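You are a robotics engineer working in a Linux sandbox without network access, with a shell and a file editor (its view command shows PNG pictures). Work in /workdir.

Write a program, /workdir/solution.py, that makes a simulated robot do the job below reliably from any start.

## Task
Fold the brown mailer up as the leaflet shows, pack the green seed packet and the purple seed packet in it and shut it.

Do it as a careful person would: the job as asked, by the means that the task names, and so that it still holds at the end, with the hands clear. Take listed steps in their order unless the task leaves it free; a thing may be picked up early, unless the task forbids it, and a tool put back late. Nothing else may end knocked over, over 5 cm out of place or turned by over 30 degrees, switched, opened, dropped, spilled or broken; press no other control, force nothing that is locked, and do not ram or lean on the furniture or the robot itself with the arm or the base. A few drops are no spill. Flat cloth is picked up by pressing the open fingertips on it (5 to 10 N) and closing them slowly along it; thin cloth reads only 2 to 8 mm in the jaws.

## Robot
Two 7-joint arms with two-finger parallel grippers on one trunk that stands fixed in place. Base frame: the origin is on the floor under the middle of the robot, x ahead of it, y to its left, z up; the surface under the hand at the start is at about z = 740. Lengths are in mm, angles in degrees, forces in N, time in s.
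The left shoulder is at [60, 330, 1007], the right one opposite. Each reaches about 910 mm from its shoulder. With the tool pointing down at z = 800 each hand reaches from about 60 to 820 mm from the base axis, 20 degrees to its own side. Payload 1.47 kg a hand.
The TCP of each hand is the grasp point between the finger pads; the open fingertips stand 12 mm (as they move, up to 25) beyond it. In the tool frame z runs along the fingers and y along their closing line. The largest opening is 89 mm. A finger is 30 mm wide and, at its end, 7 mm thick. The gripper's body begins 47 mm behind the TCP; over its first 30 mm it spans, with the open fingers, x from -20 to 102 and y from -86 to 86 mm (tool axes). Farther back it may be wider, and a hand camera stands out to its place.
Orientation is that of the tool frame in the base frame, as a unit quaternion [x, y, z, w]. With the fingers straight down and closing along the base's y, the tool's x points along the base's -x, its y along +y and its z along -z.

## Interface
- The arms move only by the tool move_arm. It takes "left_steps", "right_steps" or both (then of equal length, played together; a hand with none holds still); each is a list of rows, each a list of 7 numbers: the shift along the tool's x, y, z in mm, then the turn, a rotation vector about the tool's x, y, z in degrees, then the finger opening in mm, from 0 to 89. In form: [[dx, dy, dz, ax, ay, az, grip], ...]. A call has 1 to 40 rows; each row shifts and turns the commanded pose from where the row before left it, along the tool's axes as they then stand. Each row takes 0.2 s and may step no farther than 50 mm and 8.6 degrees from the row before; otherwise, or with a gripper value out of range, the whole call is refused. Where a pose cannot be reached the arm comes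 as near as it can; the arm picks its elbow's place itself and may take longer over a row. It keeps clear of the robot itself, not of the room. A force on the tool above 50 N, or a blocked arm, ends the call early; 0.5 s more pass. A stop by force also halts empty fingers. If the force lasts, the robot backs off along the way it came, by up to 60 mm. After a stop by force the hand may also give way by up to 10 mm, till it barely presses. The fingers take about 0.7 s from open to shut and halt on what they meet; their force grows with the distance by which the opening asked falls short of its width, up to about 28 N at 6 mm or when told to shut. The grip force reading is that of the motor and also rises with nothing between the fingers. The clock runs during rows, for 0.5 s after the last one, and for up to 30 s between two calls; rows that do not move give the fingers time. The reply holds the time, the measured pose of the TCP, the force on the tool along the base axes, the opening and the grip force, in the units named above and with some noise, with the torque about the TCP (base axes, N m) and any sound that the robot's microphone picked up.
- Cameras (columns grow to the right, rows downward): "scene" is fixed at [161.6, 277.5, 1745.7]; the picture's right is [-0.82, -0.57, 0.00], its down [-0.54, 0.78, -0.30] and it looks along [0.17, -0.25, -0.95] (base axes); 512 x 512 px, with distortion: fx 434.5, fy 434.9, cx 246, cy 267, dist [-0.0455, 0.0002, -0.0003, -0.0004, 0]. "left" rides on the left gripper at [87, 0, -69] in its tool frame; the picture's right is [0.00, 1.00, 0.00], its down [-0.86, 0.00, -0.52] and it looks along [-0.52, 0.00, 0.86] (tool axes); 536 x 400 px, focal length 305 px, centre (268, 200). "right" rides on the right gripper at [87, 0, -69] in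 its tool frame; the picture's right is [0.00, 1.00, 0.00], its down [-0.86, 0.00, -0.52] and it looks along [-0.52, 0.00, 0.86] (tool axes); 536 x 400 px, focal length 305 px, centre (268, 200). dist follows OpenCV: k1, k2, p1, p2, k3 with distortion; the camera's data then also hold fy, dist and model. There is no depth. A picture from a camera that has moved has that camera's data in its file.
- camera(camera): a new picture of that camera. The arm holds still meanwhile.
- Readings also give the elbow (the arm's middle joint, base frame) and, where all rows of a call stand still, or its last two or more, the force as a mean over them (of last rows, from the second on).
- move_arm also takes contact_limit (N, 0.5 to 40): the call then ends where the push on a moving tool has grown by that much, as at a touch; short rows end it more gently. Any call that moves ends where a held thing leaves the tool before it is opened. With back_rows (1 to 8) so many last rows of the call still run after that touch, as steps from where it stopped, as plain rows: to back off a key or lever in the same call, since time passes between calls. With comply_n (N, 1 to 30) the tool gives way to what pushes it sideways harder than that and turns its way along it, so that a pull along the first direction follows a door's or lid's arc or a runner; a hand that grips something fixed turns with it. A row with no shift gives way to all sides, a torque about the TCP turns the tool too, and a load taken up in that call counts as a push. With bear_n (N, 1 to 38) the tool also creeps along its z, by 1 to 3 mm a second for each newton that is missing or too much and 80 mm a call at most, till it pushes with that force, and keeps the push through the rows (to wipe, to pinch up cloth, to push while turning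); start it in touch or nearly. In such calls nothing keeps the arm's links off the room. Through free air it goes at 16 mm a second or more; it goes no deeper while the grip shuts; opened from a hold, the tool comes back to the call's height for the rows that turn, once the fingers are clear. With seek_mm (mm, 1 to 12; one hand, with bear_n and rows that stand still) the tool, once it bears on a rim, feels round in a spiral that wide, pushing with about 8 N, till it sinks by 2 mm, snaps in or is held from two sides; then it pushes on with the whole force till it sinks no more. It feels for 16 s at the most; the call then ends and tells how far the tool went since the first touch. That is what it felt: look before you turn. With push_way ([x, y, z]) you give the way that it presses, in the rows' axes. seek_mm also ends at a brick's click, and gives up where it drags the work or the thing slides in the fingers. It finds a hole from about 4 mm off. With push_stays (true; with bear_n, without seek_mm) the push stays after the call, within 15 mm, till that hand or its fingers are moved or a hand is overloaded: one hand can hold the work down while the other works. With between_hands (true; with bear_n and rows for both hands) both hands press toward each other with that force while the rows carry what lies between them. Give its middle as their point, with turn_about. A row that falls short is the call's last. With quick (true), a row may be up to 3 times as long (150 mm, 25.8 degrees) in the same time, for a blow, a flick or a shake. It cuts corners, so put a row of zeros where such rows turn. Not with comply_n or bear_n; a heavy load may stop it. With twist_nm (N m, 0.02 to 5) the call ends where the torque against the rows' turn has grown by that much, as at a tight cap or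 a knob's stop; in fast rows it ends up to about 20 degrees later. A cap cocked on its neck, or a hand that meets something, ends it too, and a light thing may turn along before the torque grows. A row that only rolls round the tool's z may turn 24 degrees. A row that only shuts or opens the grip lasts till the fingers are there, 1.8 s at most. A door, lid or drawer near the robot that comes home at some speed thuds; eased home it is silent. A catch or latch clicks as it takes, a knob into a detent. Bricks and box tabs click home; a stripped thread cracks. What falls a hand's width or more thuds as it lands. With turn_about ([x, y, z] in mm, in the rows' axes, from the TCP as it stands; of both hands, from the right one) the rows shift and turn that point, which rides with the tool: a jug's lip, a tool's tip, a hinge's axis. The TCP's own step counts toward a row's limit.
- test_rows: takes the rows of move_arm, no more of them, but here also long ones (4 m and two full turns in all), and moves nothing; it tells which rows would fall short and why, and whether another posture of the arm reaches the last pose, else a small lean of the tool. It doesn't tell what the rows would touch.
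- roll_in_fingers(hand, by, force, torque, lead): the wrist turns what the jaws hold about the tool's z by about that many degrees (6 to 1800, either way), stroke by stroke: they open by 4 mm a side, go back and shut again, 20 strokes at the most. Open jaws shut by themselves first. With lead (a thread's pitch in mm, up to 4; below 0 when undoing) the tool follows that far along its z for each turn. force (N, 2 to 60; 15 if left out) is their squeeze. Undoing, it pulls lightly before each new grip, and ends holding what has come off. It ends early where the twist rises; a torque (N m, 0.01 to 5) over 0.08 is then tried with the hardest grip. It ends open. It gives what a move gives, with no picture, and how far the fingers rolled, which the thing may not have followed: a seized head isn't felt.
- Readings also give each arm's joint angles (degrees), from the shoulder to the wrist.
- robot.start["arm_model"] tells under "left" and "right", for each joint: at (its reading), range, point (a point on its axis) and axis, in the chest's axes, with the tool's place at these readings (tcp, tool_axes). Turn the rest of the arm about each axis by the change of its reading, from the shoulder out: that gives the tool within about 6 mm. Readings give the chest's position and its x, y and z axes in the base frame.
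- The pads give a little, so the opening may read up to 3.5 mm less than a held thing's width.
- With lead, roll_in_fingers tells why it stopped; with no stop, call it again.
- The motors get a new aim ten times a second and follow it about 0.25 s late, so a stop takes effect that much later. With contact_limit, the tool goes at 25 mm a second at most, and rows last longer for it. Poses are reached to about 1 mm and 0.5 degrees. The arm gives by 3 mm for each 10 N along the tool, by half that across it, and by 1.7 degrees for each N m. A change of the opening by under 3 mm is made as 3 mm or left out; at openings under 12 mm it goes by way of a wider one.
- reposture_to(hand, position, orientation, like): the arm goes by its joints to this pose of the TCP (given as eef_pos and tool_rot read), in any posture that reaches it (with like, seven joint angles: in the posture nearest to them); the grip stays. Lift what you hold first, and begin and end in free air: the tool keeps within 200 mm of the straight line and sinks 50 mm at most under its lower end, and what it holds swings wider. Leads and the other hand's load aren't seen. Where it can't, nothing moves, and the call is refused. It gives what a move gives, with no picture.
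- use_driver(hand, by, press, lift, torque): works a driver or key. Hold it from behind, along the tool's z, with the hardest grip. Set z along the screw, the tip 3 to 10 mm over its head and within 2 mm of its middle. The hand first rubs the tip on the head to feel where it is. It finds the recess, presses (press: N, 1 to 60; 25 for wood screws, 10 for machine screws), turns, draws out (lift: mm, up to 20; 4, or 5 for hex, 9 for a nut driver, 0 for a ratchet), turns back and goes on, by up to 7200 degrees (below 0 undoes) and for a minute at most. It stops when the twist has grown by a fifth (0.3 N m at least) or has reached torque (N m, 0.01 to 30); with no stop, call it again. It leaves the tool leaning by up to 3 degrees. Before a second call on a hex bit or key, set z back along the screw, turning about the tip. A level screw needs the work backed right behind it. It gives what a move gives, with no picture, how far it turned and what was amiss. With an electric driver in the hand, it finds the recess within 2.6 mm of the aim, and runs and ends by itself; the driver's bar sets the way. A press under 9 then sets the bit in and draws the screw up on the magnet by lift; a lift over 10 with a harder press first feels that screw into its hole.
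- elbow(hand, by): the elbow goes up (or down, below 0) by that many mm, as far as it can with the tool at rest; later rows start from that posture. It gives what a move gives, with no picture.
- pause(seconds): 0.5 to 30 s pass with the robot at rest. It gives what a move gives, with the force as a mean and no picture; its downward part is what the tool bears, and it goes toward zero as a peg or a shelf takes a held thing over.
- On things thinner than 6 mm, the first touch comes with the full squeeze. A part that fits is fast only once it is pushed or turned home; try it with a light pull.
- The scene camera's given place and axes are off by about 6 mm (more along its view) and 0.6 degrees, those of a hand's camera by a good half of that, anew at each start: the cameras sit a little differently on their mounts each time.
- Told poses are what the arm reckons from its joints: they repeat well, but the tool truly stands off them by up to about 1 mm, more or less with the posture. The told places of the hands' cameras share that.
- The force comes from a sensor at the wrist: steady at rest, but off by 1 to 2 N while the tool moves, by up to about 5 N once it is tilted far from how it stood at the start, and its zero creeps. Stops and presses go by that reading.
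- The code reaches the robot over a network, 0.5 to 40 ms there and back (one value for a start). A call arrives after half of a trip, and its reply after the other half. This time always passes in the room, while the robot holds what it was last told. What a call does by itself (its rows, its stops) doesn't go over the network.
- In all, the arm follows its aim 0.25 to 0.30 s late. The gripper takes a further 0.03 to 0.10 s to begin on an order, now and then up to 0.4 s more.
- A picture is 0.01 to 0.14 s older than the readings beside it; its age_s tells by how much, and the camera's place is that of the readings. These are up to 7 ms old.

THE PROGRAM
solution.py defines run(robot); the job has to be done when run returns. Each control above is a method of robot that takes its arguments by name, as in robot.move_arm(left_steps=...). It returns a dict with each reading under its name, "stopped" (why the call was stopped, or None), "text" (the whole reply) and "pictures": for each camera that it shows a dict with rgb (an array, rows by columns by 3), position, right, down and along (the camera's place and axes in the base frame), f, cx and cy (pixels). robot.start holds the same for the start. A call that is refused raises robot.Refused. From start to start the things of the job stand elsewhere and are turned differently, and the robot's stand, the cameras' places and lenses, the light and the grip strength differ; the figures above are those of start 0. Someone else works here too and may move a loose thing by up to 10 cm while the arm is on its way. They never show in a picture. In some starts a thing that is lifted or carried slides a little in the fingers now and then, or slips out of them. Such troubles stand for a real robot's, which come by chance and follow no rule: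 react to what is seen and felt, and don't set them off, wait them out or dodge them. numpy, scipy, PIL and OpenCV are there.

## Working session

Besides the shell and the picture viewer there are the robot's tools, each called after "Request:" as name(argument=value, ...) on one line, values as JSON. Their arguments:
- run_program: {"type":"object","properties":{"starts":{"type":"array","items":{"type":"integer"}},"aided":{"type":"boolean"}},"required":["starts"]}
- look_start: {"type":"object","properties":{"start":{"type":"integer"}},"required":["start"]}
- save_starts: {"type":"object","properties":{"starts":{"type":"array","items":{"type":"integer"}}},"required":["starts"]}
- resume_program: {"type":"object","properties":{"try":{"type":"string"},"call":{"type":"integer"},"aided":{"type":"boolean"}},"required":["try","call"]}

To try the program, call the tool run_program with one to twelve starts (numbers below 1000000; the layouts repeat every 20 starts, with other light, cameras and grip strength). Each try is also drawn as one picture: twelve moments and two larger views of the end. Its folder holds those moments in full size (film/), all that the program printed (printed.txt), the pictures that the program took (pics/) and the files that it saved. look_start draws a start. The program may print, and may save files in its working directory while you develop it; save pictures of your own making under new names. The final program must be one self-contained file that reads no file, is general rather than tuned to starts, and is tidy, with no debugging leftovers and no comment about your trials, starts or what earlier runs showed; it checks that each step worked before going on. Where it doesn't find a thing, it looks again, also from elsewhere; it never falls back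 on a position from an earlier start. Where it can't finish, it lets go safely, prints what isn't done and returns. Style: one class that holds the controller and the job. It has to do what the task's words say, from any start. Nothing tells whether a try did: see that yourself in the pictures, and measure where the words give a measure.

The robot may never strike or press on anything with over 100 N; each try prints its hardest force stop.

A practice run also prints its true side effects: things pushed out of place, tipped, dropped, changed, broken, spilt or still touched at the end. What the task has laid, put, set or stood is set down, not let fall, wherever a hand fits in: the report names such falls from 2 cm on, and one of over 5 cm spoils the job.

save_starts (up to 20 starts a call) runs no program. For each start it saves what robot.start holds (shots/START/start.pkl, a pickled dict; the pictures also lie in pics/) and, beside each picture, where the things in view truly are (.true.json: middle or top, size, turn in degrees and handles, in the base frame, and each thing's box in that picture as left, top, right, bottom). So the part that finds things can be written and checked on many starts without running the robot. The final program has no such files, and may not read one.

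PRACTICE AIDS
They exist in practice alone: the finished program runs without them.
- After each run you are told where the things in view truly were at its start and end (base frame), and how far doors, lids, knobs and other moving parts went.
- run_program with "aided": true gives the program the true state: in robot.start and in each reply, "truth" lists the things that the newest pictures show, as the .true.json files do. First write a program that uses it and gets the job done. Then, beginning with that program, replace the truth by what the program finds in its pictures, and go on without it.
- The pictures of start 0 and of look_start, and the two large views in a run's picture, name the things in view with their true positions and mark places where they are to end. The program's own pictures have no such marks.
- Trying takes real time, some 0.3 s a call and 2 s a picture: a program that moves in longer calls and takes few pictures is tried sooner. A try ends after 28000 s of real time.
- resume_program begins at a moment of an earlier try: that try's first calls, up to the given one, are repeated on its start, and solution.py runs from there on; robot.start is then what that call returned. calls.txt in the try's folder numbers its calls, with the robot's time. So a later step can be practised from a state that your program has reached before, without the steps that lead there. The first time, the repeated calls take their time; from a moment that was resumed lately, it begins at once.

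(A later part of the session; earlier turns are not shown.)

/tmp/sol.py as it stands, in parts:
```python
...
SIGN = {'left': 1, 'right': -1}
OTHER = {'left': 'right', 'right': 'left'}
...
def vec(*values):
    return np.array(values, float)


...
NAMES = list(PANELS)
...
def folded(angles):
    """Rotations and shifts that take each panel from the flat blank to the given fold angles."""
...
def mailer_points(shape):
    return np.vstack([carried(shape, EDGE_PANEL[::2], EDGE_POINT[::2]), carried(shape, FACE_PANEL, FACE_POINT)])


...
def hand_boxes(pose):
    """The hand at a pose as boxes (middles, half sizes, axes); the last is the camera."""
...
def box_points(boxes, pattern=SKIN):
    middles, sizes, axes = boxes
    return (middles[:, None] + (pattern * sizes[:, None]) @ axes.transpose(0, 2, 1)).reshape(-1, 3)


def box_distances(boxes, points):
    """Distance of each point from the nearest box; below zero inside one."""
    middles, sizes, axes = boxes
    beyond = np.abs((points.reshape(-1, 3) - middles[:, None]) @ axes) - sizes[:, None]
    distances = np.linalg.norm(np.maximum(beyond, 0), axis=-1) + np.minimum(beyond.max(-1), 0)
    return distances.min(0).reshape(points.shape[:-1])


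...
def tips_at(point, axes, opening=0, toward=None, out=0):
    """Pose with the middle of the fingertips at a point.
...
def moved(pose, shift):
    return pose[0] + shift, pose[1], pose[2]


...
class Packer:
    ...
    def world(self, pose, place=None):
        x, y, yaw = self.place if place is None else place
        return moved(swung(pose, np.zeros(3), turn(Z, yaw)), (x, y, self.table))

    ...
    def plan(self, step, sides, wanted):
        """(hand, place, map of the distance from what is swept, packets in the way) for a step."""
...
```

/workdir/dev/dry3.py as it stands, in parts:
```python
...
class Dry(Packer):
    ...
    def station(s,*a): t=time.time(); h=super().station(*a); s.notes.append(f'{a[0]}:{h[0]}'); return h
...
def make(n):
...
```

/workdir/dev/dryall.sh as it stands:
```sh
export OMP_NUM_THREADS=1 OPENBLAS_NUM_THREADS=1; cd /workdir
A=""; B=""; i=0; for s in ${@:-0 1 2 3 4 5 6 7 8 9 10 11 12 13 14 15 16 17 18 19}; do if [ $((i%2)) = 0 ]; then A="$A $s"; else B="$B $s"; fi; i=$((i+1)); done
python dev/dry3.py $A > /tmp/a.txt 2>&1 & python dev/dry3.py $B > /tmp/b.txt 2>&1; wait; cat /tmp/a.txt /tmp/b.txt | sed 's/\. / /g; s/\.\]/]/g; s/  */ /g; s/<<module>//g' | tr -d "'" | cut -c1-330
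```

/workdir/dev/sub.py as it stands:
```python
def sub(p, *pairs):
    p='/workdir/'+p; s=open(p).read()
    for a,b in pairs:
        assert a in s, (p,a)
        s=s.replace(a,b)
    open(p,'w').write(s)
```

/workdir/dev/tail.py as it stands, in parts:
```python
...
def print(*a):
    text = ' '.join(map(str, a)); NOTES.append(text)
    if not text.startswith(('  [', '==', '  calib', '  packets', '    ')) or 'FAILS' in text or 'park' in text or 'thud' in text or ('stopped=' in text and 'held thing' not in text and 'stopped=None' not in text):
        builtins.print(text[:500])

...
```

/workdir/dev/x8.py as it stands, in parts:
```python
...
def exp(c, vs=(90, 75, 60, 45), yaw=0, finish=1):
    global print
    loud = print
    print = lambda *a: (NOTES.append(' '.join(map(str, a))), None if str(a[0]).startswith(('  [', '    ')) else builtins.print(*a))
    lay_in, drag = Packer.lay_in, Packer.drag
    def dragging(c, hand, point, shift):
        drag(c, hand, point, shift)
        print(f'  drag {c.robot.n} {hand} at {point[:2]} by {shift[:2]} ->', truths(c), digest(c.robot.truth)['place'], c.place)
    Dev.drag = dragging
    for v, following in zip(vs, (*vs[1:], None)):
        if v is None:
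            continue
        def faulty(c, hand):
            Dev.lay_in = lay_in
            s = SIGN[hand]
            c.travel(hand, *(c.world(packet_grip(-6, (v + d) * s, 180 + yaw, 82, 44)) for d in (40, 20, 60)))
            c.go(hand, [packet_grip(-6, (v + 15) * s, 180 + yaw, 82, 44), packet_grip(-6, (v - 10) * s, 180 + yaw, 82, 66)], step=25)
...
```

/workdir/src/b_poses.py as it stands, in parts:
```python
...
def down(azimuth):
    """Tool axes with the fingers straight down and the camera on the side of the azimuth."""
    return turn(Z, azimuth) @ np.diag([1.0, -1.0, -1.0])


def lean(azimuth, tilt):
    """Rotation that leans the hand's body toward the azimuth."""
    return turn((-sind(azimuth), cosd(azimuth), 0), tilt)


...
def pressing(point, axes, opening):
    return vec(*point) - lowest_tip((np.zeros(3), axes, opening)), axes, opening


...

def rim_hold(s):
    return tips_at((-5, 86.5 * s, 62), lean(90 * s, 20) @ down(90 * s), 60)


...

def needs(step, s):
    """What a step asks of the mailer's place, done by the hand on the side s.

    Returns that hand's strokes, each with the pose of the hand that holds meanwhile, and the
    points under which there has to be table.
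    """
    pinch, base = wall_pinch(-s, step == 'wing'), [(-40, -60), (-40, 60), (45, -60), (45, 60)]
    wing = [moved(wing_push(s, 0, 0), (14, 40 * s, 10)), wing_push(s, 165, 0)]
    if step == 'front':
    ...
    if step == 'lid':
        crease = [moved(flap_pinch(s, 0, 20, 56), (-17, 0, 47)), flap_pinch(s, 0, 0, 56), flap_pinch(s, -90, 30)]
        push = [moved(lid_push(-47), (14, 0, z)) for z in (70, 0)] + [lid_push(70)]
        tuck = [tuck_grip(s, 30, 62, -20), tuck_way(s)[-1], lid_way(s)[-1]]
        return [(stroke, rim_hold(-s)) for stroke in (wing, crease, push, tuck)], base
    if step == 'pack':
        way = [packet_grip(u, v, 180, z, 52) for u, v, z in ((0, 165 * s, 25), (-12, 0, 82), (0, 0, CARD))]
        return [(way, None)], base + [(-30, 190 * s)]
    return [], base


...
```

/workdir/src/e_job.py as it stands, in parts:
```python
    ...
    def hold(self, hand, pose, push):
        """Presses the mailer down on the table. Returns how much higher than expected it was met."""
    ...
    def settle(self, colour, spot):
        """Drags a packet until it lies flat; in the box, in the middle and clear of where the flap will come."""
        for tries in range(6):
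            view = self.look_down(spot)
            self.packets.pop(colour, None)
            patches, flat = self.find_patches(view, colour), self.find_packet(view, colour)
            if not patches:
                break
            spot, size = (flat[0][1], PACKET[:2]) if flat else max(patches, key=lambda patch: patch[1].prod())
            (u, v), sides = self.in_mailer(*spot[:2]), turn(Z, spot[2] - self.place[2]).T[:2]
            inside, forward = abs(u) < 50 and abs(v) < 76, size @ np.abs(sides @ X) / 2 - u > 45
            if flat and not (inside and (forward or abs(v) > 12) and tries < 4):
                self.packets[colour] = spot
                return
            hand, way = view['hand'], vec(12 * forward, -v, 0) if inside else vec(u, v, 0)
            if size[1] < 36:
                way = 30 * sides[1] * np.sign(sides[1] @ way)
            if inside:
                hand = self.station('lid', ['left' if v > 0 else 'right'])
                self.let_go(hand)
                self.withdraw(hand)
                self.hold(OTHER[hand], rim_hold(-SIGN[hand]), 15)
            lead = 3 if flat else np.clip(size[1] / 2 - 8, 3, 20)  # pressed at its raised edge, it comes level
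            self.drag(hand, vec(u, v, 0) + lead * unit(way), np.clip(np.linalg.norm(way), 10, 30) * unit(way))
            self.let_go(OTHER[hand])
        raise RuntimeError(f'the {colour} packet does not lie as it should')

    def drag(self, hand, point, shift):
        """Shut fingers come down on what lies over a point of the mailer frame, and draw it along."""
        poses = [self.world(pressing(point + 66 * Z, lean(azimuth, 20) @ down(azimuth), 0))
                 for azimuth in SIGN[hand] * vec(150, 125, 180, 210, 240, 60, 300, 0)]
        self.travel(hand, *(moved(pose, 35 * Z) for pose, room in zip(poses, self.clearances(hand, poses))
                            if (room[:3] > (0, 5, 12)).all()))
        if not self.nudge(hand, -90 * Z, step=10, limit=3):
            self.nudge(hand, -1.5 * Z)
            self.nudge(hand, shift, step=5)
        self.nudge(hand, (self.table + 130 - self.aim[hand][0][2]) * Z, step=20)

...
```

```bash
cd /workdir && cat runs/084_start230/notes.txt | cut -c1-260 | head -90
```

```text
== 7 exp call 466 t=0 cpu=0
  [475] l sees q=0.70 at [536.8  -6.2  29.8] err [ 0.8 -0.2 -0.2] 
  [484] in hand [-1.   2.6] [(453.0, -255.0, 749.0, 235.0, 0), (622.0, -222.0, 749.0, 165.0, 0)]
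  [487] l sees q=0.72 at [537.   -6.1  29.8] err [ 1.  -0.1 -0.2] 
  [491] travel<pack<<lambda>: stopped=stopped in row 4 (right hand): the held thing left the tool; the commanded pose is now the measured one  
pack: the packet slipped out of the fingers
     after_stop:784 < move:773 < move:2320 < travel:911 < pack:1999 < <lambda>:2433 [491]
  [500] r sees q=0.77 at [536.2  -6.6  29.6] err [ 0.2 -0.6 -0.4] 
  [500] bring [536.2  -6.6  29.6] -> [550.  -5.  50.] by ['right']
  [504] r sees q=0.62 at [534.3  -6.6  29.7] err [-1.7 -0.6 -0.3] 
  [521] l sees q=0.75 at [550.4  -4.5  50.4] err [ 0.4 -0.5  0.4] 
  [530] l sees q=0.75 at [550.9  -4.7  50.5] err [0.9 0.3 0.5] 
  [539] in hand [-2.7  1.8] [(455.0, -254.0, 749.0, 233.0, 0), (622.0, -222.0, 749.0, 165.0, 0)]
  [542] l sees q=0.77 at [550.7  -4.5  50.4] err [0.7 0.5 0.4] 
DROP 66 call 550: [[   3.  -123.8    9. ] y1 t180] [[-122.2 -193.6    9. ] y-65 t0]
pack: injected
     faulty:2428 < pack:2000 < <lambda>:2433 [551]
  [566] r sees q=0.77 at [549.1  -4.9  49.9] err [-0.9  0.1 -0.1] 
  [566] bring [549.1  -4.9  49.9] -> [505.  55.  60.] by ['right']
  [570] r sees q=0.79 at [547.6  -5.2  49.8] err [-2.4 -0.2 -0.2] 
  [587] l sees q=0.83 at [506.6  55.3  60.3] err [0.6 0.3 0.3] 
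  [596] l sees q=0.83 at [505.5  55.5  60.2] err [ 0.5 -0.5  0.2] 
  [605] in hand [-1.2  2.9] [(648.0, -80.0, 749.0, 231.0, 180), (622.0, -222.0, 749.0, 165.0, 0)]
  [608] l sees q=0.84 at [505.4  55.4  60.2] err [ 0.4 -0.6  0.2] 
  [614] in hand [1.1 2.5] [(647.0, -30.0, 776.0, 61.0, 180), (622.0, -222.0, 749.0, 165.0, 0)]
  [618] r sees q=0.61 at [503.2  57.1  60. ] err [-1.8  1.1  0. ] 
  [620] in hand [1.1 2. ] [(498.0, 41.0, 831.0, 61.0, 180), (622.0, -222.0, 749.0, 165.0, 0)]
  [631] l sees q=0.88 at [505.7  56.4  60.2] err [0.7 0.4 0.2] 
packed 633 [[-1.7  2.1 12. ] y-0 t180] [[-183.7 -239.3    9. ] y-75 t0]
  [638] l sees q=0.83 at [505.8  55.3  60.2] err [ 0.8 -0.7  0.2] 
  [648] in hand [-2.7  0.5] [(503.0, 56.0, 752.0, 60.0, 180), (622.0, -222.0, 749.0, 165.0, 0)]
  [651] l sees q=0.83 at [505.8  55.4  60.2] err [ 0.8 -0.6  0.2] 
  [655] travel<pack<<lambda>: stopped=stopped in row 20 (right hand): the held thing left the tool; the commanded pose is now the measured one  
pack: the packet slipped out of the fingers
     after_stop:784 < move:773 < move:2320 < travel:911 < pack:1999 < <lambda>:2433 [655]
  [667] l sees q=0.82 at [505.7  55.4  60.2] err [ 0.7 -0.6  0.2] 
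  [671] l sees q=0.82 at [505.6  55.6  60.1] err [ 0.6 -0.4  0.1] 
  [680] in hand [-2.8  2.4] [(503.0, 56.0, 752.0, 60.0, 180), (652.0, -151.0, 749.0, 65.0, 0)]
  [683] l sees q=0.82 at [505.6  55.5  60.1] err [ 0.6 -0.5  0.1] 
DROP 42 call 691: [[-0.9  2.5 12. ] y-0 t180] [[ -9.2 -55.4  72. ] y-0 t2]
pack: injected
     faulty:2428 < pack:2000 < <lambda>:2433 [692]
  [705] l sees q=0.77 at [506.5  55.7  60.6] err [ 1.5 -0.3  0.6] 
  [721] l sees q=0.85 at [506.2  56.2  60.5] err [1.2 0.2 0.5] 
  [723] bring [506.2  56.2  60.5] -> [490.  25.  10.] by ['right']
  [727] r sees q=0.58 at [503.6  54.6  60.1] err [-1.4 -1.4  0.1] 
pack: the right hand met something in its way
     ease:808 < pinch:1507 < bring:1531 < bring:2349 < station:1463 < settle:1852 < pack:2001 < <lambda>:2433 [728]
Traceback (most recent call last):
  File "solution.py", line 2378, in job
    if not self.perform(title, step):
           ~~~~~~~~~~~~^^^^^^^^^^^^^
  File "solution.py", line 2462, in <lambda>
    c.perform = lambda title, step: step(0)
                                    ~~~~^^^
  File "solution.py", line 2460, in step
    exp(c, **{'vs': (66, None, 42)})
    ~~~^^^^^^^^^^^^^^^^^^^^^^^^^^^^^
  File "solution.py", line 2433, in exp
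    if not Packer.perform(c, 'pack', lambda attempt: c.pack(attempt) if attempt < 3 else 1 / 0):
           ~~~~~~~~~~~~~~^^^^^^^^^^^^^^^^^^^^^^^^^^^^^^^^^^^^^^^^^^^^^^^^^^^^^^^^^^^^^^^^^^^^^^
  File "solution.py", line 2158, in perform
    step(attempt)
    ~~~~^^^^^^^^^
  File "solution.py", line 2433, in <lambda>
    if not Packer.perform(c, 'pack', lambda attempt: c.pack(attempt) if attempt < 3 else 1 / 0):
                                                                                         ~~^~~
ZeroDivisionError: division by zero
```

View /workdir/runs/084_start230/film.png

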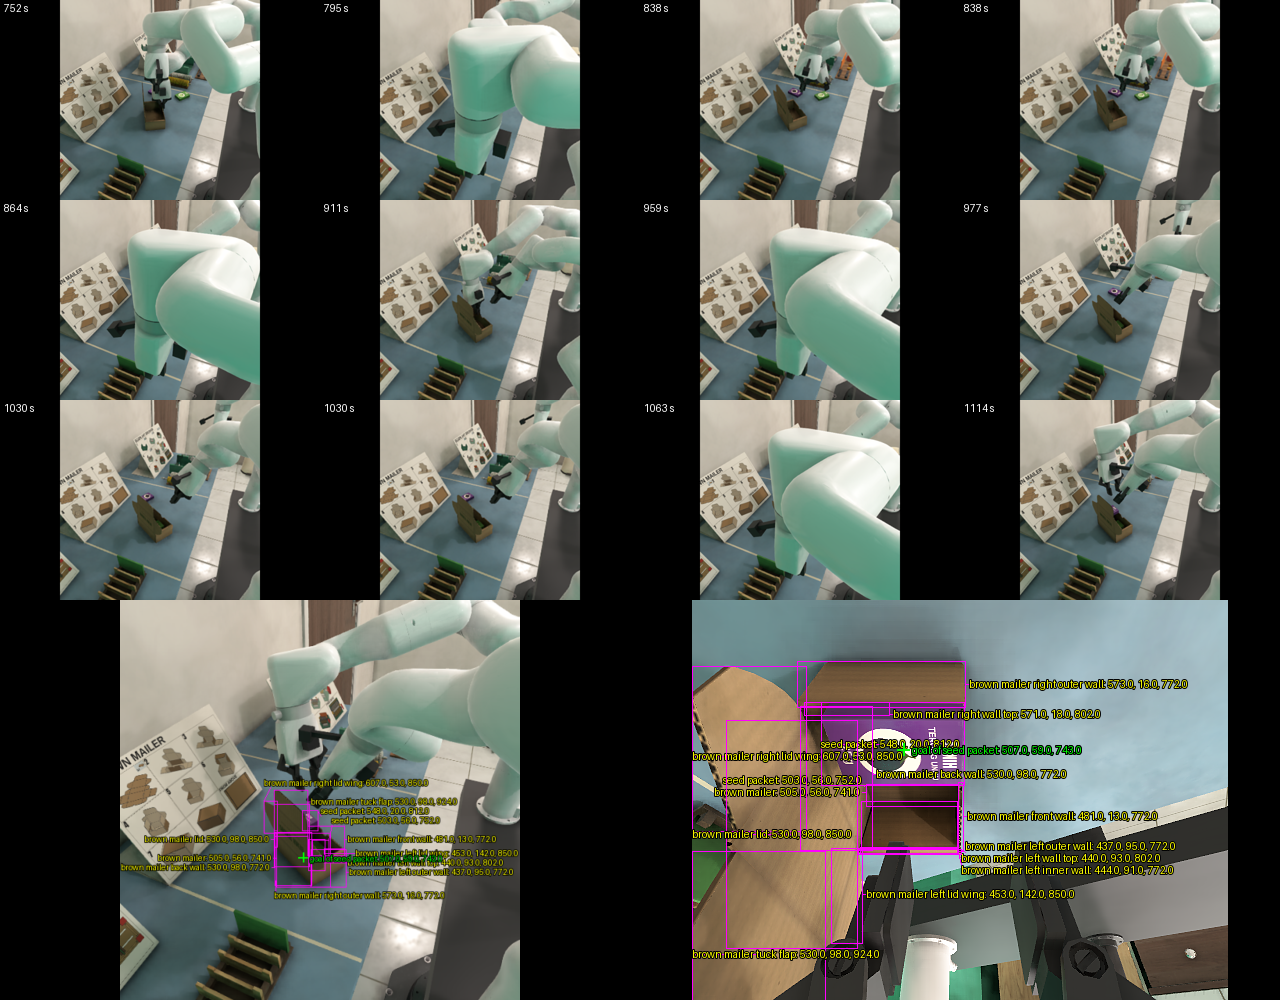

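```bash
cd /workdir && python - <<'EOF'
exec(open('/workdir/dev/sub.py').read())
sub('src/b_poses.py',("def needs(step, s):","""def dragging(point, azimuth):
    return pressing(point, lean(azimuth, 20) @ down(azimuth), 0)


def needs(step, s):"""),
("""    return [], base
""","""    if step == 'drag':
        return [([dragging((0, 40 * s, 100), 130 * s), dragging((0, 0, 20), 130 * s)], rim_hold(-s))], base
    return [], base
"""))
sub('src/e_job.py',("hand = self.station('lid', ['left' if v > 0 else 'right'])","hand = self.station('drag', ['left' if v > 0 else 'right'])"),
("""        poses = [self.world(pressing(point + 66 * Z, lean(azimuth, 20) @ down(azimuth), 0))
                 for azimuth in SIGN[hand] * vec(150, 125, 180, 210, 240, 60, 300, 0)]
""","""        azimuths = SIGN[hand] * vec(150, 130, 180, 110, 210, 240, 60, 300, 0)
        poses = [self.world(dragging(point + 66 * Z, azimuth)) for azimuth in azimuths]
"""))
sub('dev/x8.py',("def dragging(c","def dragged(c"),("Dev.drag = dragging","Dev.drag = dragged"))
EOF
cat > /tmp/dr3.py <<'EOF'
import sys; sys.argv=['x']
__name__='m'
exec(open('/workdir/dev/dry3.py').read())
c,d,k=make(10)
c.angles.update({k:90. for k in NAMES if k not in ('base','lid','flap','left wing','right wing')}); c.done|={'left side','right side'}; c.packets={}
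for p in ((505,56,60),(550,-5,50),(536,-6,30),(370,60,0),(425,211,20),(440,147,40),(400,115,20),(300,100,0)):
    c.place=vec(*p); print(p,[c.plan('drag',[h],None)[1] for h in SIGN])
EOF
OMP_NUM_THREADS=1 python /tmp/dr3.py; grep -h "held thing left" runs/0[4-8]*/notes.txt | grep -v "pinch\|let_go\|set_grip" | cut -c1-120 | sort | uniq -c | sort -rn | head -30
```

```text
(505, 56, 60) [array([505.,  56.,  60.]), array([520.,  85.,  30.])]
(550, -5, 50) [array([550.,  -5.,  50.]), array([550.,  40.,  30.])]
(536, -6, 30) [array([550., -20.,  40.]), array([535.,  -5.,  20.])]
(370, 60, 0) [array([370.,  10.,  50.]), array([355., 115., -30.])]
(425, 211, 20) [array([490., 160., -20.]), array([430., 160.,  30.])]
(440, 147, 40) [array([460.,  70.,  60.]), array([445., 145.,  30.])]
(400, 115, 20) [array([400.,  70.,  60.]), array([430., 145.,  30.])]
(300, 100, 0) [array([325.,  25.,  50.]), array([310., 220., -10.])]
      1   [871] back_off<back_off: stopped=stopped in row 3 (right hand): the held thing left the tool; the commanded pose is no
      1   [868] back_off<back_off: stopped=stopped in row 4 (left hand): the held thing left the tool; the commanded pose is now
      1   [820] back_off<back_off: stopped=stopped in row 3 (right hand): the held thing left the tool; the commanded pose is no
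      1   [817] back_off<back_off: stopped=stopped in row 4 (left hand): the held thing left the tool; the commanded pose is now
      1   [746] back_off<back_off: stopped=stopped in row 3 (right hand): the held thing left the tool; the commanded pose is no
      1   [695] draw_out<back_off<back_off: stopped=stopped in row 3 (right hand): the held thing left the tool; the commanded p
      1   [672] back_off<back_off: stopped=stopped in row 3 (left hand): the held thing left the tool; the commanded pose is now
      1   [671] bear: stopped=stopped in row 1 (right hand): the held thing left the tool; the commanded pose is now the measure
      1   [655] travel<pack<<lambda>: stopped=stopped in row 20 (right hand): the held thing left the tool; the commanded pose i
      1   [652] draw_out<back_off<back_off: stopped=stopped in row 4 (right hand): the held thing left the tool; the commanded p
      1   [637] bear: stopped=stopped in row 1 (left hand): the held thing left the tool; the commanded pose is now the measured
      1   [637] back_off<back_off: stopped=stopped in row 4 (left hand): the held thing left the tool; the commanded pose is now
      1   [599] travel<pack: stopped=stopped in row 4 (right hand): the held thing left the tool; the commanded pose is now the 
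      1   [591] travel<pack: stopped=stopped in row 18 (right hand): the held thing left the tool; the commanded pose is now the
      1   [563] back_off<back_off: stopped=stopped in row 3 (left hand): the held thing left the tool; the commanded pose is now
      1   [548] back_off<back_off: stopped=stopped in row 3 (left hand): the held thing left the tool; the commanded pose is now
      1   [539] back_off<back_off: stopped=stopped in row 3 (left hand): the held thing left the tool; the commanded pose is now
      1   [524] travel<pack: stopped=stopped in row 8 (right hand): the held thing left the tool; the commanded pose is now the 
      1   [522] drive_home<roll_side_in: stopped=stopped in row 1 (left hand): the held thing left the tool; the commanded pose 
      1   [507] travel<pack: stopped=stopped in row 17 (right hand): the held thing left the tool; the commanded pose is now the
      1   [491] travel<pack<<lambda>: stopped=stopped in row 4 (right hand): the held thing left the tool; the commanded pose is
      1   [485] call<after_stop: stopped=stopped in row 1 (right hand): the held thing left the tool; the commanded pose is now 
      1   [484] call<ease: stopped=stopped in row 1 (right hand): the held thing left the tool; the commanded pose is now the me
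      1   [462] drive_home<roll_side_in<fold_side: stopped=stopped in row 1 (right hand): the held thing left the tool; the comm
      1   [461] drive_home<roll_side_in<fold_side: stopped=stopped in row 1 (left hand): the held thing left the tool; the comma
      1   [460] roll_side_in<fold_side: stopped=stopped in row 1 (left hand): the held thing left the tool; the commanded pose i
      1   [460] drive_home<roll_side_in<fold_side: stopped=stopped in row 1 (left hand): the held thing left the tool; the comma
      1   [456] after_stop: stopped=stopped in row 1 (right hand): the held thing left the tool; the commanded pose is now the m
      1   [455] drive_home<roll_side_in<fold_side: stopped=stopped in row 1 (right hand): the held thing left the tool; the comm
      1   [447] drive_home<roll_side_in<fold_side: stopped=stopped in row 1 (left hand): the held thing left the tool; the comma
```

```bash
cd /workdir && sed -i "s/c.pack(attempt) if attempt < 3 else 1 \/ 0/c.pack(attempt) if attempt < 4 else 1 \/ 0/" dev/x8.py && python dev/mk3.py 079_start230 466 x8 "vs=(54,None,38)"
```

```text
(no output)
```

Request:
resume_program(try="079_start230", call=466, aided=true)

```text
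start 230: the program ran to its end; ended at 1546 s after 581 calls; force stops 0; side effects: none; picture: runs/085_start230/film.png
truly, at the start (base frame, mm): brown mailer middle [436.0, 16.0, 741.0], turned -103.0 degrees; seed packet middle [452.0, -254.0, 749.0], turned 145.0 degrees; brown mailer inside top [440.0, 15.0, 743.0], turned -103.0 degrees; seed packet middle [622.0, -222.0, 749.0], turned 75.0 degrees; drive brush middle [536.0, -373.0, 769.0], turned -90.0 degrees; short brush middle [520.0, -441.0, 769.0], turned -90.0 degrees; roller rest middle [520.0, -406.0, 747.0], turned -90.0 degrees; bearing keeper middle [409.0, -556.0, 758.0], turned 0.0 degrees; brown mailer front wall middle [359.0, 34.0, 741.0], turned to 0.0 degrees (shut 90.0, open 0.0); brown mailer right inner wall middle [396.0, -155.0, 741.0], turned to -0.0 degrees (shut 90.0, open 0.0); brown mailer left front ear middle [382.0, 128.0, 741.0], turned to -0.0 degrees (shut 90.0, open 0.0); bearing keeper middle [357.0, -556.0, 758.0], turned 0.0 degrees; brown mailer left outer wall middle [461.0, 122.0, 741.0], turned to -0.0 degrees (shut 90.0, open 0.0); brown mailer left wall top middle [468.0, 155.0, 741.0], turned to -0.0 degrees (shut 90.0, open 0.0); brown mailer right wall top middle [403.0, -123.0, 741.0], turned to -0.0 degrees (shut 90.0, open 0.0); brown mailer right front ear middle [338.0, -60.0, 741.0], turned to -0.0 degrees (shut 90.0, open 0.0)
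truly, at the end (base frame, mm): brown mailer middle [555.0, 42.0, 741.0], turned -79.0 degrees; brown mailer left wall top middle [540.0, 116.0, 802.0], turned to 91.8 degrees (shut 90.0, open 0.0); brown mailer lid middle [555.0, 42.0, 800.0], turned to 91.5 degrees (shut 90.0, open 0.0); brown mailer left lid wing middle [544.0, 106.0, 778.0], turned to 96.2 degrees (shut 90.0, open 0.0); brown mailer left inner wall middle [541.0, 112.0, 773.0], turned to 87.5 degrees (shut 90.0, open 0.0); brown mailer left outer wall middle [540.0, 119.0, 772.0], turned to 89.5 degrees (shut 90.0, open 0.0); brown mailer right wall top middle [569.0, -32.0, 802.0], turned to 91.5 degrees (shut 90.0, open 0.0); brown mailer tuck flap middle [509.0, 33.0, 771.0], turned to 88.1 degrees (shut 90.0, open 0.0); brown mailer front wall middle [506.0, 33.0, 772.0], turned to 89.3 degrees (shut 90.0, open 0.0); brown mailer back wall middle [602.0, 51.0, 772.0], turned to 91.0 degrees (shut 90.0, open 0.0); brown mailer right inner wall middle [568.0, -28.0, 773.0], turned to 87.8 degrees (shut 90.0, open 0.0); brown mailer right outer wall middle [569.0, -35.0, 772.0], turned to 89.5 degrees (shut 90.0, open 0.0); divider middle [495.0, 311.0, 789.0], turned 0.0 degrees; short slat middle [495.0, 345.0, 770.0], turned 0.0 degrees; bearing keeper middle [357.0, -556.0, 758.0], turned 0.0 degrees; bearing keeper middle [409.0, -556.0, 758.0], turned 0.0 degrees
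truly, parts that move: brown mailer front wall turns from 90 (shut) to 0 (open) degrees: 0 at the start, 0 to 91.3 on the way, 89.3 at the end; brown mailer right inner wall turns from 90 (shut) to 0 (open) degrees: -0 at the start, -0 to 87.9 on the way, 87.8 at the end; brown mailer left front ear turns from 90 (shut) to 0 (open) degrees: -0 at the start, -0 to 90 on the way, 89.4 at the end; brown mailer left outer wall turns from 90 (shut) to 0 (open) degrees: -0 at the start, -0 to 90.4 on the way, 89.5 at the end; brown mailer left wall top turns from 90 (shut) to 0 (open) degrees: -0 at the start, -0 to 93.7 on the way, 91.8 at the end; brown mailer right wall top turns from 90 (shut) to 0 (open) degrees: -0 at the start, -0 to 92.9 on the way, 91.5 at the end; brown mailer right front ear turns from 90 (shut) to 0 (open) degrees: -0 at the start, -0 to 90.1 on the way, 90 at the end; brown mailer right outer wall turns from 90 (shut) to 0 (open) degrees: 89.5 at the start, 89.5 to 90.4 on the way, 89.5 at the end
== 7 exp call 466 t=0 cpu=0
DROP 54 call 495: [[ -7.6 -23.2  12. ] y0 t180] [[ -33.7 -229.6    9. ] y-45 t0]
pack: injected
  drag 562 right at [ -5.8 -20.9] by [12.  23.5] -> [[ 7.2 -0.8 12. ] y-8 t180] [[   3.3 -232.3    9. ] y-36 t0] [542.   0.  12.] [537.   -5.7  20.6]
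packed 581 [[ 1.4 -3.4 12. ] y1 t180] [[  30.8 -233.     9. ] y-27 t0]
DROP 38 call 630: [[-1.  -3.8 12. ] y0 t180] [[ -5.9 -47.2  29. ] y6 t90]
pack: injected
  drag 730 right at [ -5.5 -46.9] by [-0.1 30. ] -> [[ 9.4 -1.7 12. ] y-7 t180] [[ -1.8 -35.2  26. ] y-7 t143] [559.  28.   3.] [550.4  24.9  10.3]
  drag 797 right at [ -6.1 -30.6] by [10.1 28.2] -> [[11.5  0.9 12. ] y-7 t180] [[  8.4 -16.8  30. ] y-10 t180] [559.  29.   3.] [550.8  24.1  10.1]
  drag 862 right at [ -0.2 -18.9] by [ 0.  21.9] -> [[12.6  0.7 12. ] y-9 t180] [[ 9.6  1.2 30. ] y-14 t180] [561.  28.   2.] [550.7  25.2  10. ]
  drag 926 right at [ 0.1 -1.2] by [12.   1.5] -> [[10.4  3.2 12. ] y-7 t180] [[13.7  4.6 30. ] y-12 t180] [558.  28.   3.] [550.3  24.   10.2]
packed 946 [[ 0.5 -0.6 12. ] y0 t180] [[ 3.7  2.2 30. ] y-5 t180]
shut True [[ 2.8  1.3 12. ] y0 t180] [[ 5.2  2.9 30. ] y-5 t180] 91.5
GAVE UP
```

```bash
cd /workdir && cat > /tmp/dr4.py <<'EOF'
import sys; sys.argv=['x']
__name__='m'
exec(open('/workdir/dev/dry3.py').read())
ang={k:90. for k in NAMES if k not in ('base','lid','flap','left wing','right wing')}
P=mailer_points(folded(ang)); P=P[P[:,2]>66]
for u,o in ((-5,60),(-15,0),(-20,0),(-25,0)):
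    pose=tips_at((u, 86.5, 62), lean(90, 20) @ down(90), o)
    B=hand_boxes(pose)
    print(u,o,min(box_distances(hand_boxes(moved(pose,z*Z)),P).min() for z in (0,20,40,55)).round(1),[min(box_distances(B,box_points(hand_boxes(dragging((0,v,z),-az)))).min() for v,z in ((12,21),(12,39),(-10,100))).round() for az in (150,130,180,110)])
EOF
OMP_NUM_THREADS=1 python /tmp/dr4.py; grep -n "hold" runs/085_start230/log.txt | head -12 | cut -c1-170
```

```text
-5 60 -5.5 [np.float64(12.0), np.float64(19.0), np.float64(5.0), np.float64(19.0)]
-15 0 12.1 [np.float64(12.0), np.float64(22.0), np.float64(6.0), np.float64(21.0)]
-20 0 17.1 [np.float64(12.0), np.float64(23.0), np.float64(7.0), np.float64(21.0)]
-25 0 22.1 [np.float64(12.0), np.float64(23.0), np.float64(7.0), np.float64(21.0)]
54:545 856s travel<hover<hold l [500.   80.7 876. ] w60.5 F[-0.2 -0.3 -0.6] | r [ 329.1 -420.  1069.8] w30.1 F[ 0.1 -0.2  0.8]  
56:548 858s hold<hold l [499.5  79.6 836.9] w60.5 F[-0.4 -0.1  0.2] | r [ 329.2 -419.8 1069.8] w30.1 F[ 0.1 -0.2  0.6]  
57:549 860s hold<hold l [500.   79.9 820.6] w60.5 F[-0.9 -0.1  1.3] | r [ 329.2 -419.8 1069.9] w30.1 F[-0.1  0.1  0.6] stopped in row 6 (left hand): the force on the tool
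167:711 1071s travel<hover<hold l [529.  117.1 875.9] w60.1 F[ 0.1 -0.3 -0.8] | r [ 330.3 -420.8 1069.7] w0.0 F[0.4 0.9 1.4]  
169:714 1073s hold<hold l [528.9 116.  836.6] w60.1 F[-0.5  0.   0.1] | r [ 330.3 -420.7 1069.7] w0.0 F[0.7 1.  1.4]  
170:715 1074s hold<hold l [528.7 116.1 834.6] w60.1 F[-0.3  0.  -0.1] | r [ 330.3 -420.7 1069.7] w0.0 F[0.5 0.7 1.4] stopped in row 3 (left hand): the force on the tool c
220:778 1153s travel<hover<hold l [530.1 115.3 877. ] w60.1 F[-0.1 -0.5 -1. ] | r [ 328.4 -419.3 1069.7] w0.0 F[0.2 0.5 0.8]  
222:781 1156s hold<hold l [528.7 115.4 836.4] w60.1 F[ 0.1 -0.3 -0.2] | r [ 328.4 -419.4 1069.7] w0.0 F[0.5 0.5 0.9]  
223:782 1157s hold<hold l [528.7 115.7 833.2] w60.1 F[-0.2 -0.5 -0.9] | r [ 328.3 -419.3 1069.7] w0.0 F[0.6 0.3 1.2] stopped in row 3 (left hand): the force on the tool c
273:845 1240s travel<hover<hold l [529.9 116.8 876.6] w60.1 F[ 0.1 -0.4 -0.9] | r [ 328.6 -419.1 1069.2] w0.0 F[0.2 0.4 1.5]  
275:848 1242s hold<hold l [529.1 116.8 835.7] w60.1 F[-0.1 -0.1 -0.4] | r [ 328.6 -419.1 1069.2] w0.0 F[0.5 0.4 1.1]  
276:849 1244s hold<hold l [529.1 116.8 820.7] w60.1 F[-0.3  0.   0. ] | r [ 328.6 -419.1 1069.2] w0.0 F[0.4 0.4 1. ] stopped in row 6 (left hand): the force on the tool c
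```

```bash
cd /workdir && python - <<'EOF'
exec(open('/workdir/dev/sub.py').read())
sub('src/b_poses.py',("""def rim_hold(s):
    return tips_at((-5, 86.5 * s, 62), lean(90 * s, 20) @ down(90 * s), 60)
""","""def rim_hold(s, winged=True):
    \"\"\"Until the wing of that side is folded, there is room for shut fingers only.\"\"\"
    u, opening = (-5, 60) if winged else (-18, 0)
    return tips_at((u, 86.5 * s, 62), lean(90 * s, 20) @ down(90 * s), opening)
"""),("130 * s)], rim_hold(-s))], base","130 * s)], rim_hold(-s, False))], base"))
sub('src/e_job.py',("self.hold(OTHER[hand], rim_hold(-SIGN[hand]), 15)","self.hold(OTHER[hand], rim_hold(-SIGN[hand], False), 20)"))
EOF
python dev/mk3.py 079_start230 466 x8 "vs=(57,None,38)"
```

```text
(no output)
```

Request:
resume_program(try="079_start230", call=466, aided=true)

```text
start 230: the program ran to its end; ended at 1336 s after 397 calls; force stops 0; side effects: none; picture: runs/086_start230/film.png
truly, at the start (base frame, mm): brown mailer middle [436.0, 16.0, 741.0], turned -103.0 degrees; seed packet middle [452.0, -254.0, 749.0], turned 145.0 degrees; brown mailer inside top [440.0, 15.0, 743.0], turned -103.0 degrees; seed packet middle [622.0, -222.0, 749.0], turned 75.0 degrees; drive brush middle [536.0, -373.0, 769.0], turned -90.0 degrees; short brush middle [520.0, -441.0, 769.0], turned -90.0 degrees; roller rest middle [520.0, -406.0, 747.0], turned -90.0 degrees; bearing keeper middle [409.0, -556.0, 758.0], turned 0.0 degrees; brown mailer front wall middle [359.0, 34.0, 741.0], turned to 0.0 degrees (shut 90.0, open 0.0); brown mailer right inner wall middle [396.0, -155.0, 741.0], turned to -0.0 degrees (shut 90.0, open 0.0); brown mailer left front ear middle [382.0, 128.0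, 741.0], turned to -0.0 degrees (shut 90.0, open 0.0); bearing keeper middle [357.0, -556.0, 758.0], turned 0.0 degrees; brown mailer left outer wall middle [461.0, 122.0, 741.0], turned to -0.0 degrees (shut 90.0, open 0.0); brown mailer left wall top middle [468.0, 155.0, 741.0], turned to -0.0 degrees (shut 90.0, open 0.0); brown mailer right wall top middle [403.0, -123.0, 741.0], turned to -0.0 degrees (shut 90.0, open 0.0); brown mailer right front ear middle [338.0, -60.0, 741.0], turned to -0.0 degrees (shut 90.0, open 0.0)
truly, at the end (base frame, mm): brown mailer middle [540.0, 83.0, 741.0], turned -79.0 degrees; brown mailer left wall top middle [526.0, 157.0, 802.0], turned to 92.0 degrees (shut 90.0, open 0.0); brown mailer lid middle [541.0, 83.0, 800.0], turned to 91.5 degrees (shut 90.0, open 0.0); brown mailer left lid wing middle [530.0, 146.0, 779.0], turned to 97.4 degrees (shut 90.0, open 0.0); brown mailer left inner wall middle [527.0, 153.0, 773.0], turned to 87.3 degrees (shut 90.0, open 0.0); brown mailer left outer wall middle [525.0, 160.0, 772.0], turned to 89.5 degrees (shut 90.0, open 0.0); brown mailer right wall top middle [554.0, 9.0, 802.0], turned to 92.1 degrees (shut 90.0, open 0.0); brown mailer tuck flap middle [495.0, 74.0, 771.0], turned to 88.1 degrees (shut 90.0, open 0.0); brown mailer front wall middle [492.0, 74.0, 772.0], turned to 89.3 degrees (shut 90.0, open 0.0); brown mailer back wall middle [588.0, 92.0, 772.0], turned to 91.0 degrees (shut 90.0, open 0.0); brown mailer right inner wall middle [553.0, 13.0, 773.0], turned to 87.2 degrees (shut 90.0, open 0.0); brown mailer right outer wall middle [555.0, 6.0, 772.0], turned to 89.6 degrees (shut 90.0, open 0.0); divider middle [495.0, 311.0, 789.0], turned 0.0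 degrees; short slat middle [495.0, 345.0, 770.0], turned 0.0 degrees; short slat middle [495.0, 379.0, 770.0], turned 0.0 degrees; bearing keeper middle [357.0, -556.0, 758.0], turned 0.0 degrees
truly, parts that move: brown mailer front wall turns from 90 (shut) to 0 (open) degrees: 0 at the start, 0 to 90.6 on the way, 89.3 at the end; brown mailer right inner wall turns from 90 (shut) to 0 (open) degrees: -0 at the start, -0 to 87.3 on the way, 87.2 at the end; brown mailer left front ear turns from 90 (shut) to 0 (open) degrees: -0 at the start, -0 to 89.4 on the way, 89.4 at the end; brown mailer left outer wall turns from 90 (shut) to 0 (open) degrees: -0 at the start, -0 to 90.4 on the way, 89.5 at the end; brown mailer left wall top turns from 90 (shut) to 0 (open) degrees: -0 at the start, -0 to 93.7 on the way, 92 at the end; brown mailer right wall top turns from 90 (shut) to 0 (open) degrees: -0 at the start, -0 to 92.9 on the way, 92.1 at the end; brown mailer right front ear turns from 90 (shut) to 0 (open) degrees: -0 at the start, -0 to 90 on the way, 90 at the end; brown mailer right outer wall turns from 90 (shut) to 0 (open) degrees: 89.5 at the start, 89.5 to 90.4 on the way, 89.6 at the end
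== 7 exp call 466 t=0 cpu=0
DROP 57 call 495: [[ -6.7 -61.8  72. ] y7 t3] [[ -33.8 -229.5    9. ] y-45 t0]
pack: injected
packed 577 [[ 0.1  1.3 12. ] y-0 t180]
DROP 38 call 602: [[-1.1  3.  12. ] y-1 t180] [[ -6.9 -48.8  30. ] y-1 t61]
pack: injected
  drag 659 right at [ -5.8 -42. ] by [ 6.6 29.3] -> [[ 0.8 -1.5 12. ] y-0 t180] [[ -5.2 -52.3  30. ] y-1 t61] [535.  83.   9.] [534.9  85.4  10.1]
  drag 694 right at [ -7.6 -59.5] by [ 2.4 29.9] -> [[ 1.7  1.  12. ] y-1 t180] [[ -3.8 -35.6  29. ] y11 t90] [536.  82.   9.] [535.6  82.7  10. ]
  drag 727 right at [ -6.7 -32.9] by [ 0.8 30. ] -> [[ 0.8  7.5 12. ] y-1 t180] [[ -3.5 -23.3  30. ] y-1 t115] [536.  82.   9.] [536.5  81.5   9.9]
  drag 759 right at [ -6.  -13.8] by [ 1.2 30. ] -> [[ 0.6  7.9 12. ] y-1 t180] [[ -3.2 -25.9  26. ] y-1 t142] [537.  82.   9.] [536.7  82.1   9.9]
packed 773 [[ 0.7  9.3 12. ] y-1 t180] [[ -4.3 -25.4  26. ] y-1 t142]
shut True [[ 1.1 11.1 12. ] y-1 t180] [[ -2.7 -25.9  25. ] y-1 t146] 91.5
GAVE UP
```

```bash
cd /workdir && cp -r src /tmp/src_086 && time bash dev/dryall.sh
```

```text
--- 0 [304 152 -1] IK right 1 3 [ 37.8 58.2 0 22.7 15.9 111.8 142.1] [call, move, travel, travel]
 IK right 1 6 [ 76.2 62.8 0 22.7 -13.7 100.7 -65.7] [call, move, withdraw, look_down]
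 [325 145 0]lr front:r [385 190 -10]r back:r ears:l [400 190 0]r ears:r [400 220 -10]l side:r [400 265 -40]l side:l pack:r pack:r [430 100 10]l lid:r wing:l lid:r {} t=772 cpu=47
--- 2 [457 101 26] [460 130 10]lr front:r back:l ears:r [460 115 0]l ears:l [460 160 -10]r side:r [535 -5 30]l side:l [550 -5 50]r pack:r [535 25 60]r pack:r [550 40 10]r lid:l wing:r lid:l {} t=798 cpu=36
--- 4 [373 126 12] front:r back:l [400 145 10]l ears:r [400 115 0]l ears:l [400 145 -10]r side:r [535 -5 30]l side:l [550 70 10]r pack:r pack:r [520 40 0]l lid:l wing:r lid:l {leaflet: (-2, call<tip_lid<shut)} t=764 cpu=34
--- 6 [354 115 -20] [355 100 -20]lr front:r [355 100 0]l back:l [370 100 0]l ears:r [415 70 0]l ears:l [475 85 -20]r side:r [535 -5 30]l side:l [550 70 10]r pack:r pack:r [505 25 0]l lid:l wing:r lid:l {leaflet: (10, call<tip_lid<shut)} t=794 cpu=35
--- 8 [431 212 7] IK right 1 3 [ 36.1 58.1 0 22.7 15.5 112.5 140.5] [call, move, travel, travel]
 IK right 1 6 [ 73.5 61.1 0 22.8 -14 101.7 -68.7] [call, move, withdraw, look_down]
 front:r [415 205 10]l back:l ears:r ears:l [415 205 -10]r side:r [430 265 -40]l side:l [430 250 -40]r pack:r pack:r [430 100 10]l lid:r wing:l lid:r {divider: (8, call<stand_side_up<fold_side)} t=745 cpu=44
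--- 10 [436 16 -13] front:r [400 25 0]l back:l ears:r [415 25 0]l ears:l [475 85 -20]r side:r [535 -5 30]l side:l [550 70 10]r pack:r pack:r lid:l wing:r lid:l {divider: (12, call<stand_side_up<fold_side)} t=748 cpu=35
--- 12 [486 199 -30] [460 220 10]lr front:r [460 205 0]l back:l ears:r [520 190 50]r ears:l [430 220 -10]r side:r [475 220 -40]l side:l pack:r pack:r [430 100 10]l lid:r wing:l lid:r {divider: (12, call<stand_side_up<fold_side)} t=788 cpu=51
--- 14 [407 93 -28] [400 100 -10]lr front:r [400 100 0]l back:l ears:r [415 70 0]l ears:l [475 85 -20]r side:r [535 -5 30]l side:l [550 70 10]r pack:r pack:r lid:l wing:r lid:l {rest: (12, call<pick<pack), brush: (9, call<pick<pack)} t=779 cpu=38
--- 16 [494 169 -3] [475 175 10]lr front:r [460 145 10]l back:l ears:r ears:l [460 160 -10]r side:r [475 220 -40]l side:l pack:r pack:r [430 100 10]l lid:r wing:l lid:r {divider: (12, call<stand_side_up<fold_side)} t=761 cpu=51
--- 18 [428 153 -24] [430 160 0]lr front:r back:l ears:r [430 115 0]l ears:l [430 145 -10]r side:r [535 -5 30]l side:l [550 10 50]r pack:r [550 55 60]r pack:r [550 55 10]r lid:l wing:r lid:l {arm: (9, call<pinch<bring), leaflet: (12, call<pack)} t=813 cpu=41
--- 1 [348 59 -11] front:r [355 55 0]l back:l [340 70 0]l ears:r [340 -80 -10]l ears:l [295 -65 -20]l make way:l PARK[ 435 -174 238]->[ 435 -174 238] [490 115 -20]l side:r [550 -35 30]l side:l [550 70 10]r pack:r pack:r [505 25 0]l lid:l wing:r lid:l {leaflet: (10, call<tip_lid<shut)} t=779 cpu=44
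--- 3 [352 25 36] [355 25 20]lr front:l [355 25 10]r back:r [415 25 0]r ears:l ears:r [475 85 -20]l side:r [550 -35 30]l side:l [550 70 10]r pack:r pack:r [505 25 0]l lid:l wing:r lid:l {brush: (11, call<pick<pack), leaflet: (10, call<tip_lid<shut)} t=774 cpu=34
--- 5 [425 211 32] IK right 1 7 [ 73.2 65.5 0 23.4 -13.9 96.9 -67.8] [call, move, withdraw, look_down]
 IK right 1 6 [ 73.5 61.1 0 22.8 -14 101.7 -68.7] [call, move, withdraw, look_down]
 [430 235 20]lr front:r [400 235 0]l back:l ears:r [385 220 0]l ears:l [370 220 0]r side:r [430 265 -40]l side:l [430 250 -40]r pack:r pack:r [430 100 10]l lid:r wing:l lid:r {divider: (8, call<stand_side_up<fold_side)} t=787 cpu=41
--- 7 [341 143 2] IK right 1 3 [ 37.8 58.2 0 22.7 15.9 111.8 142.1] [call, move, travel, travel]
 IK right 1 6 [ 76.2 62.8 0 22.7 -13.7 100.7 -65.7] [call, move, withdraw, look_down]
 front:r [385 190 -10]r back:r ears:l [400 220 0]r ears:r [400 220 -10]l side:r [400 265 -40]l side:l pack:r pack:r [430 100 10]l lid:r wing:l lid:r {} t=743 cpu=46
--- 9 [308 130 12] [325 130 10]lr front:r [340 130 0]r back:l [370 85 -10]l ears:r [400 100 0]l ears:l [400 145 -10]r side:r [535 100 40]l side:l [505 145 20]r pack:r pack:r [445 85 10]l lid:r wing:l lid:r {rest: (5, call<pick<pack), brush: (2, call<pick<pack)} t=820 cpu=45
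--- 11 [420 81 -29] [415 85 -10]lr front:r [400 85 0]l back:l ears:r [415 70 0]l ears:l [475 85 -20]r side:r [535 -5 30]l side:l [550 70 10]r pack:r pack:r lid:l wing:r lid:l {brush: (11, call<pick<pack)} t=783 cpu=40
--- 13 [366 72 10] [370 70 0]lr front:r back:l [385 70 0]l ears:r [415 25 0]l ears:l [475 85 -20]r side:r [550 -35 30]l side:l [550 70 10]r pack:r pack:r [505 25 0]l lid:l wing:r lid:l {leaflet: (10, call<tip_lid<shut)} t=798 cpu=38
--- 15 [470 44 61] [385 40 20]lr front:l [415 40 10]r back:l [460 55 10]l ears:r [460 25 0]l ears:l [475 -80 20]r side:l [550 -5 -30]r side:r pack:r pack:r [550 -35 -10]r lid:r wing:l lid:r {} t=792 cpu=35
--- 17 [439 147 60] [460 175 10]lr front:r PARK[397 -29 76]->[ 362.8 -205 -60.5] [445 160 10]l back:l ears:r [415 115 0]l ears:l [415 145 -10]r side:r [475 220 -40]l side:l pack:r pack:r [430 100 10]l lid:r wing:l lid:r {brush: (11, call<set_grip<set_down)} t=798 cpu=51
--- 19 [499 180 42] [475 205 20]lr front:r [430 190 10]l back:l ears:r ears:l [430 190 -10]r side:r [475 220 -40]l side:l pack:r pack:r [430 100 10]l lid:r wing:l lid:r {divider: (7, call<stand_side_up<fold_side)} t=761 cpu=48
real	7m2.655s
user	13m12.191s
sys	0m25.165s
```

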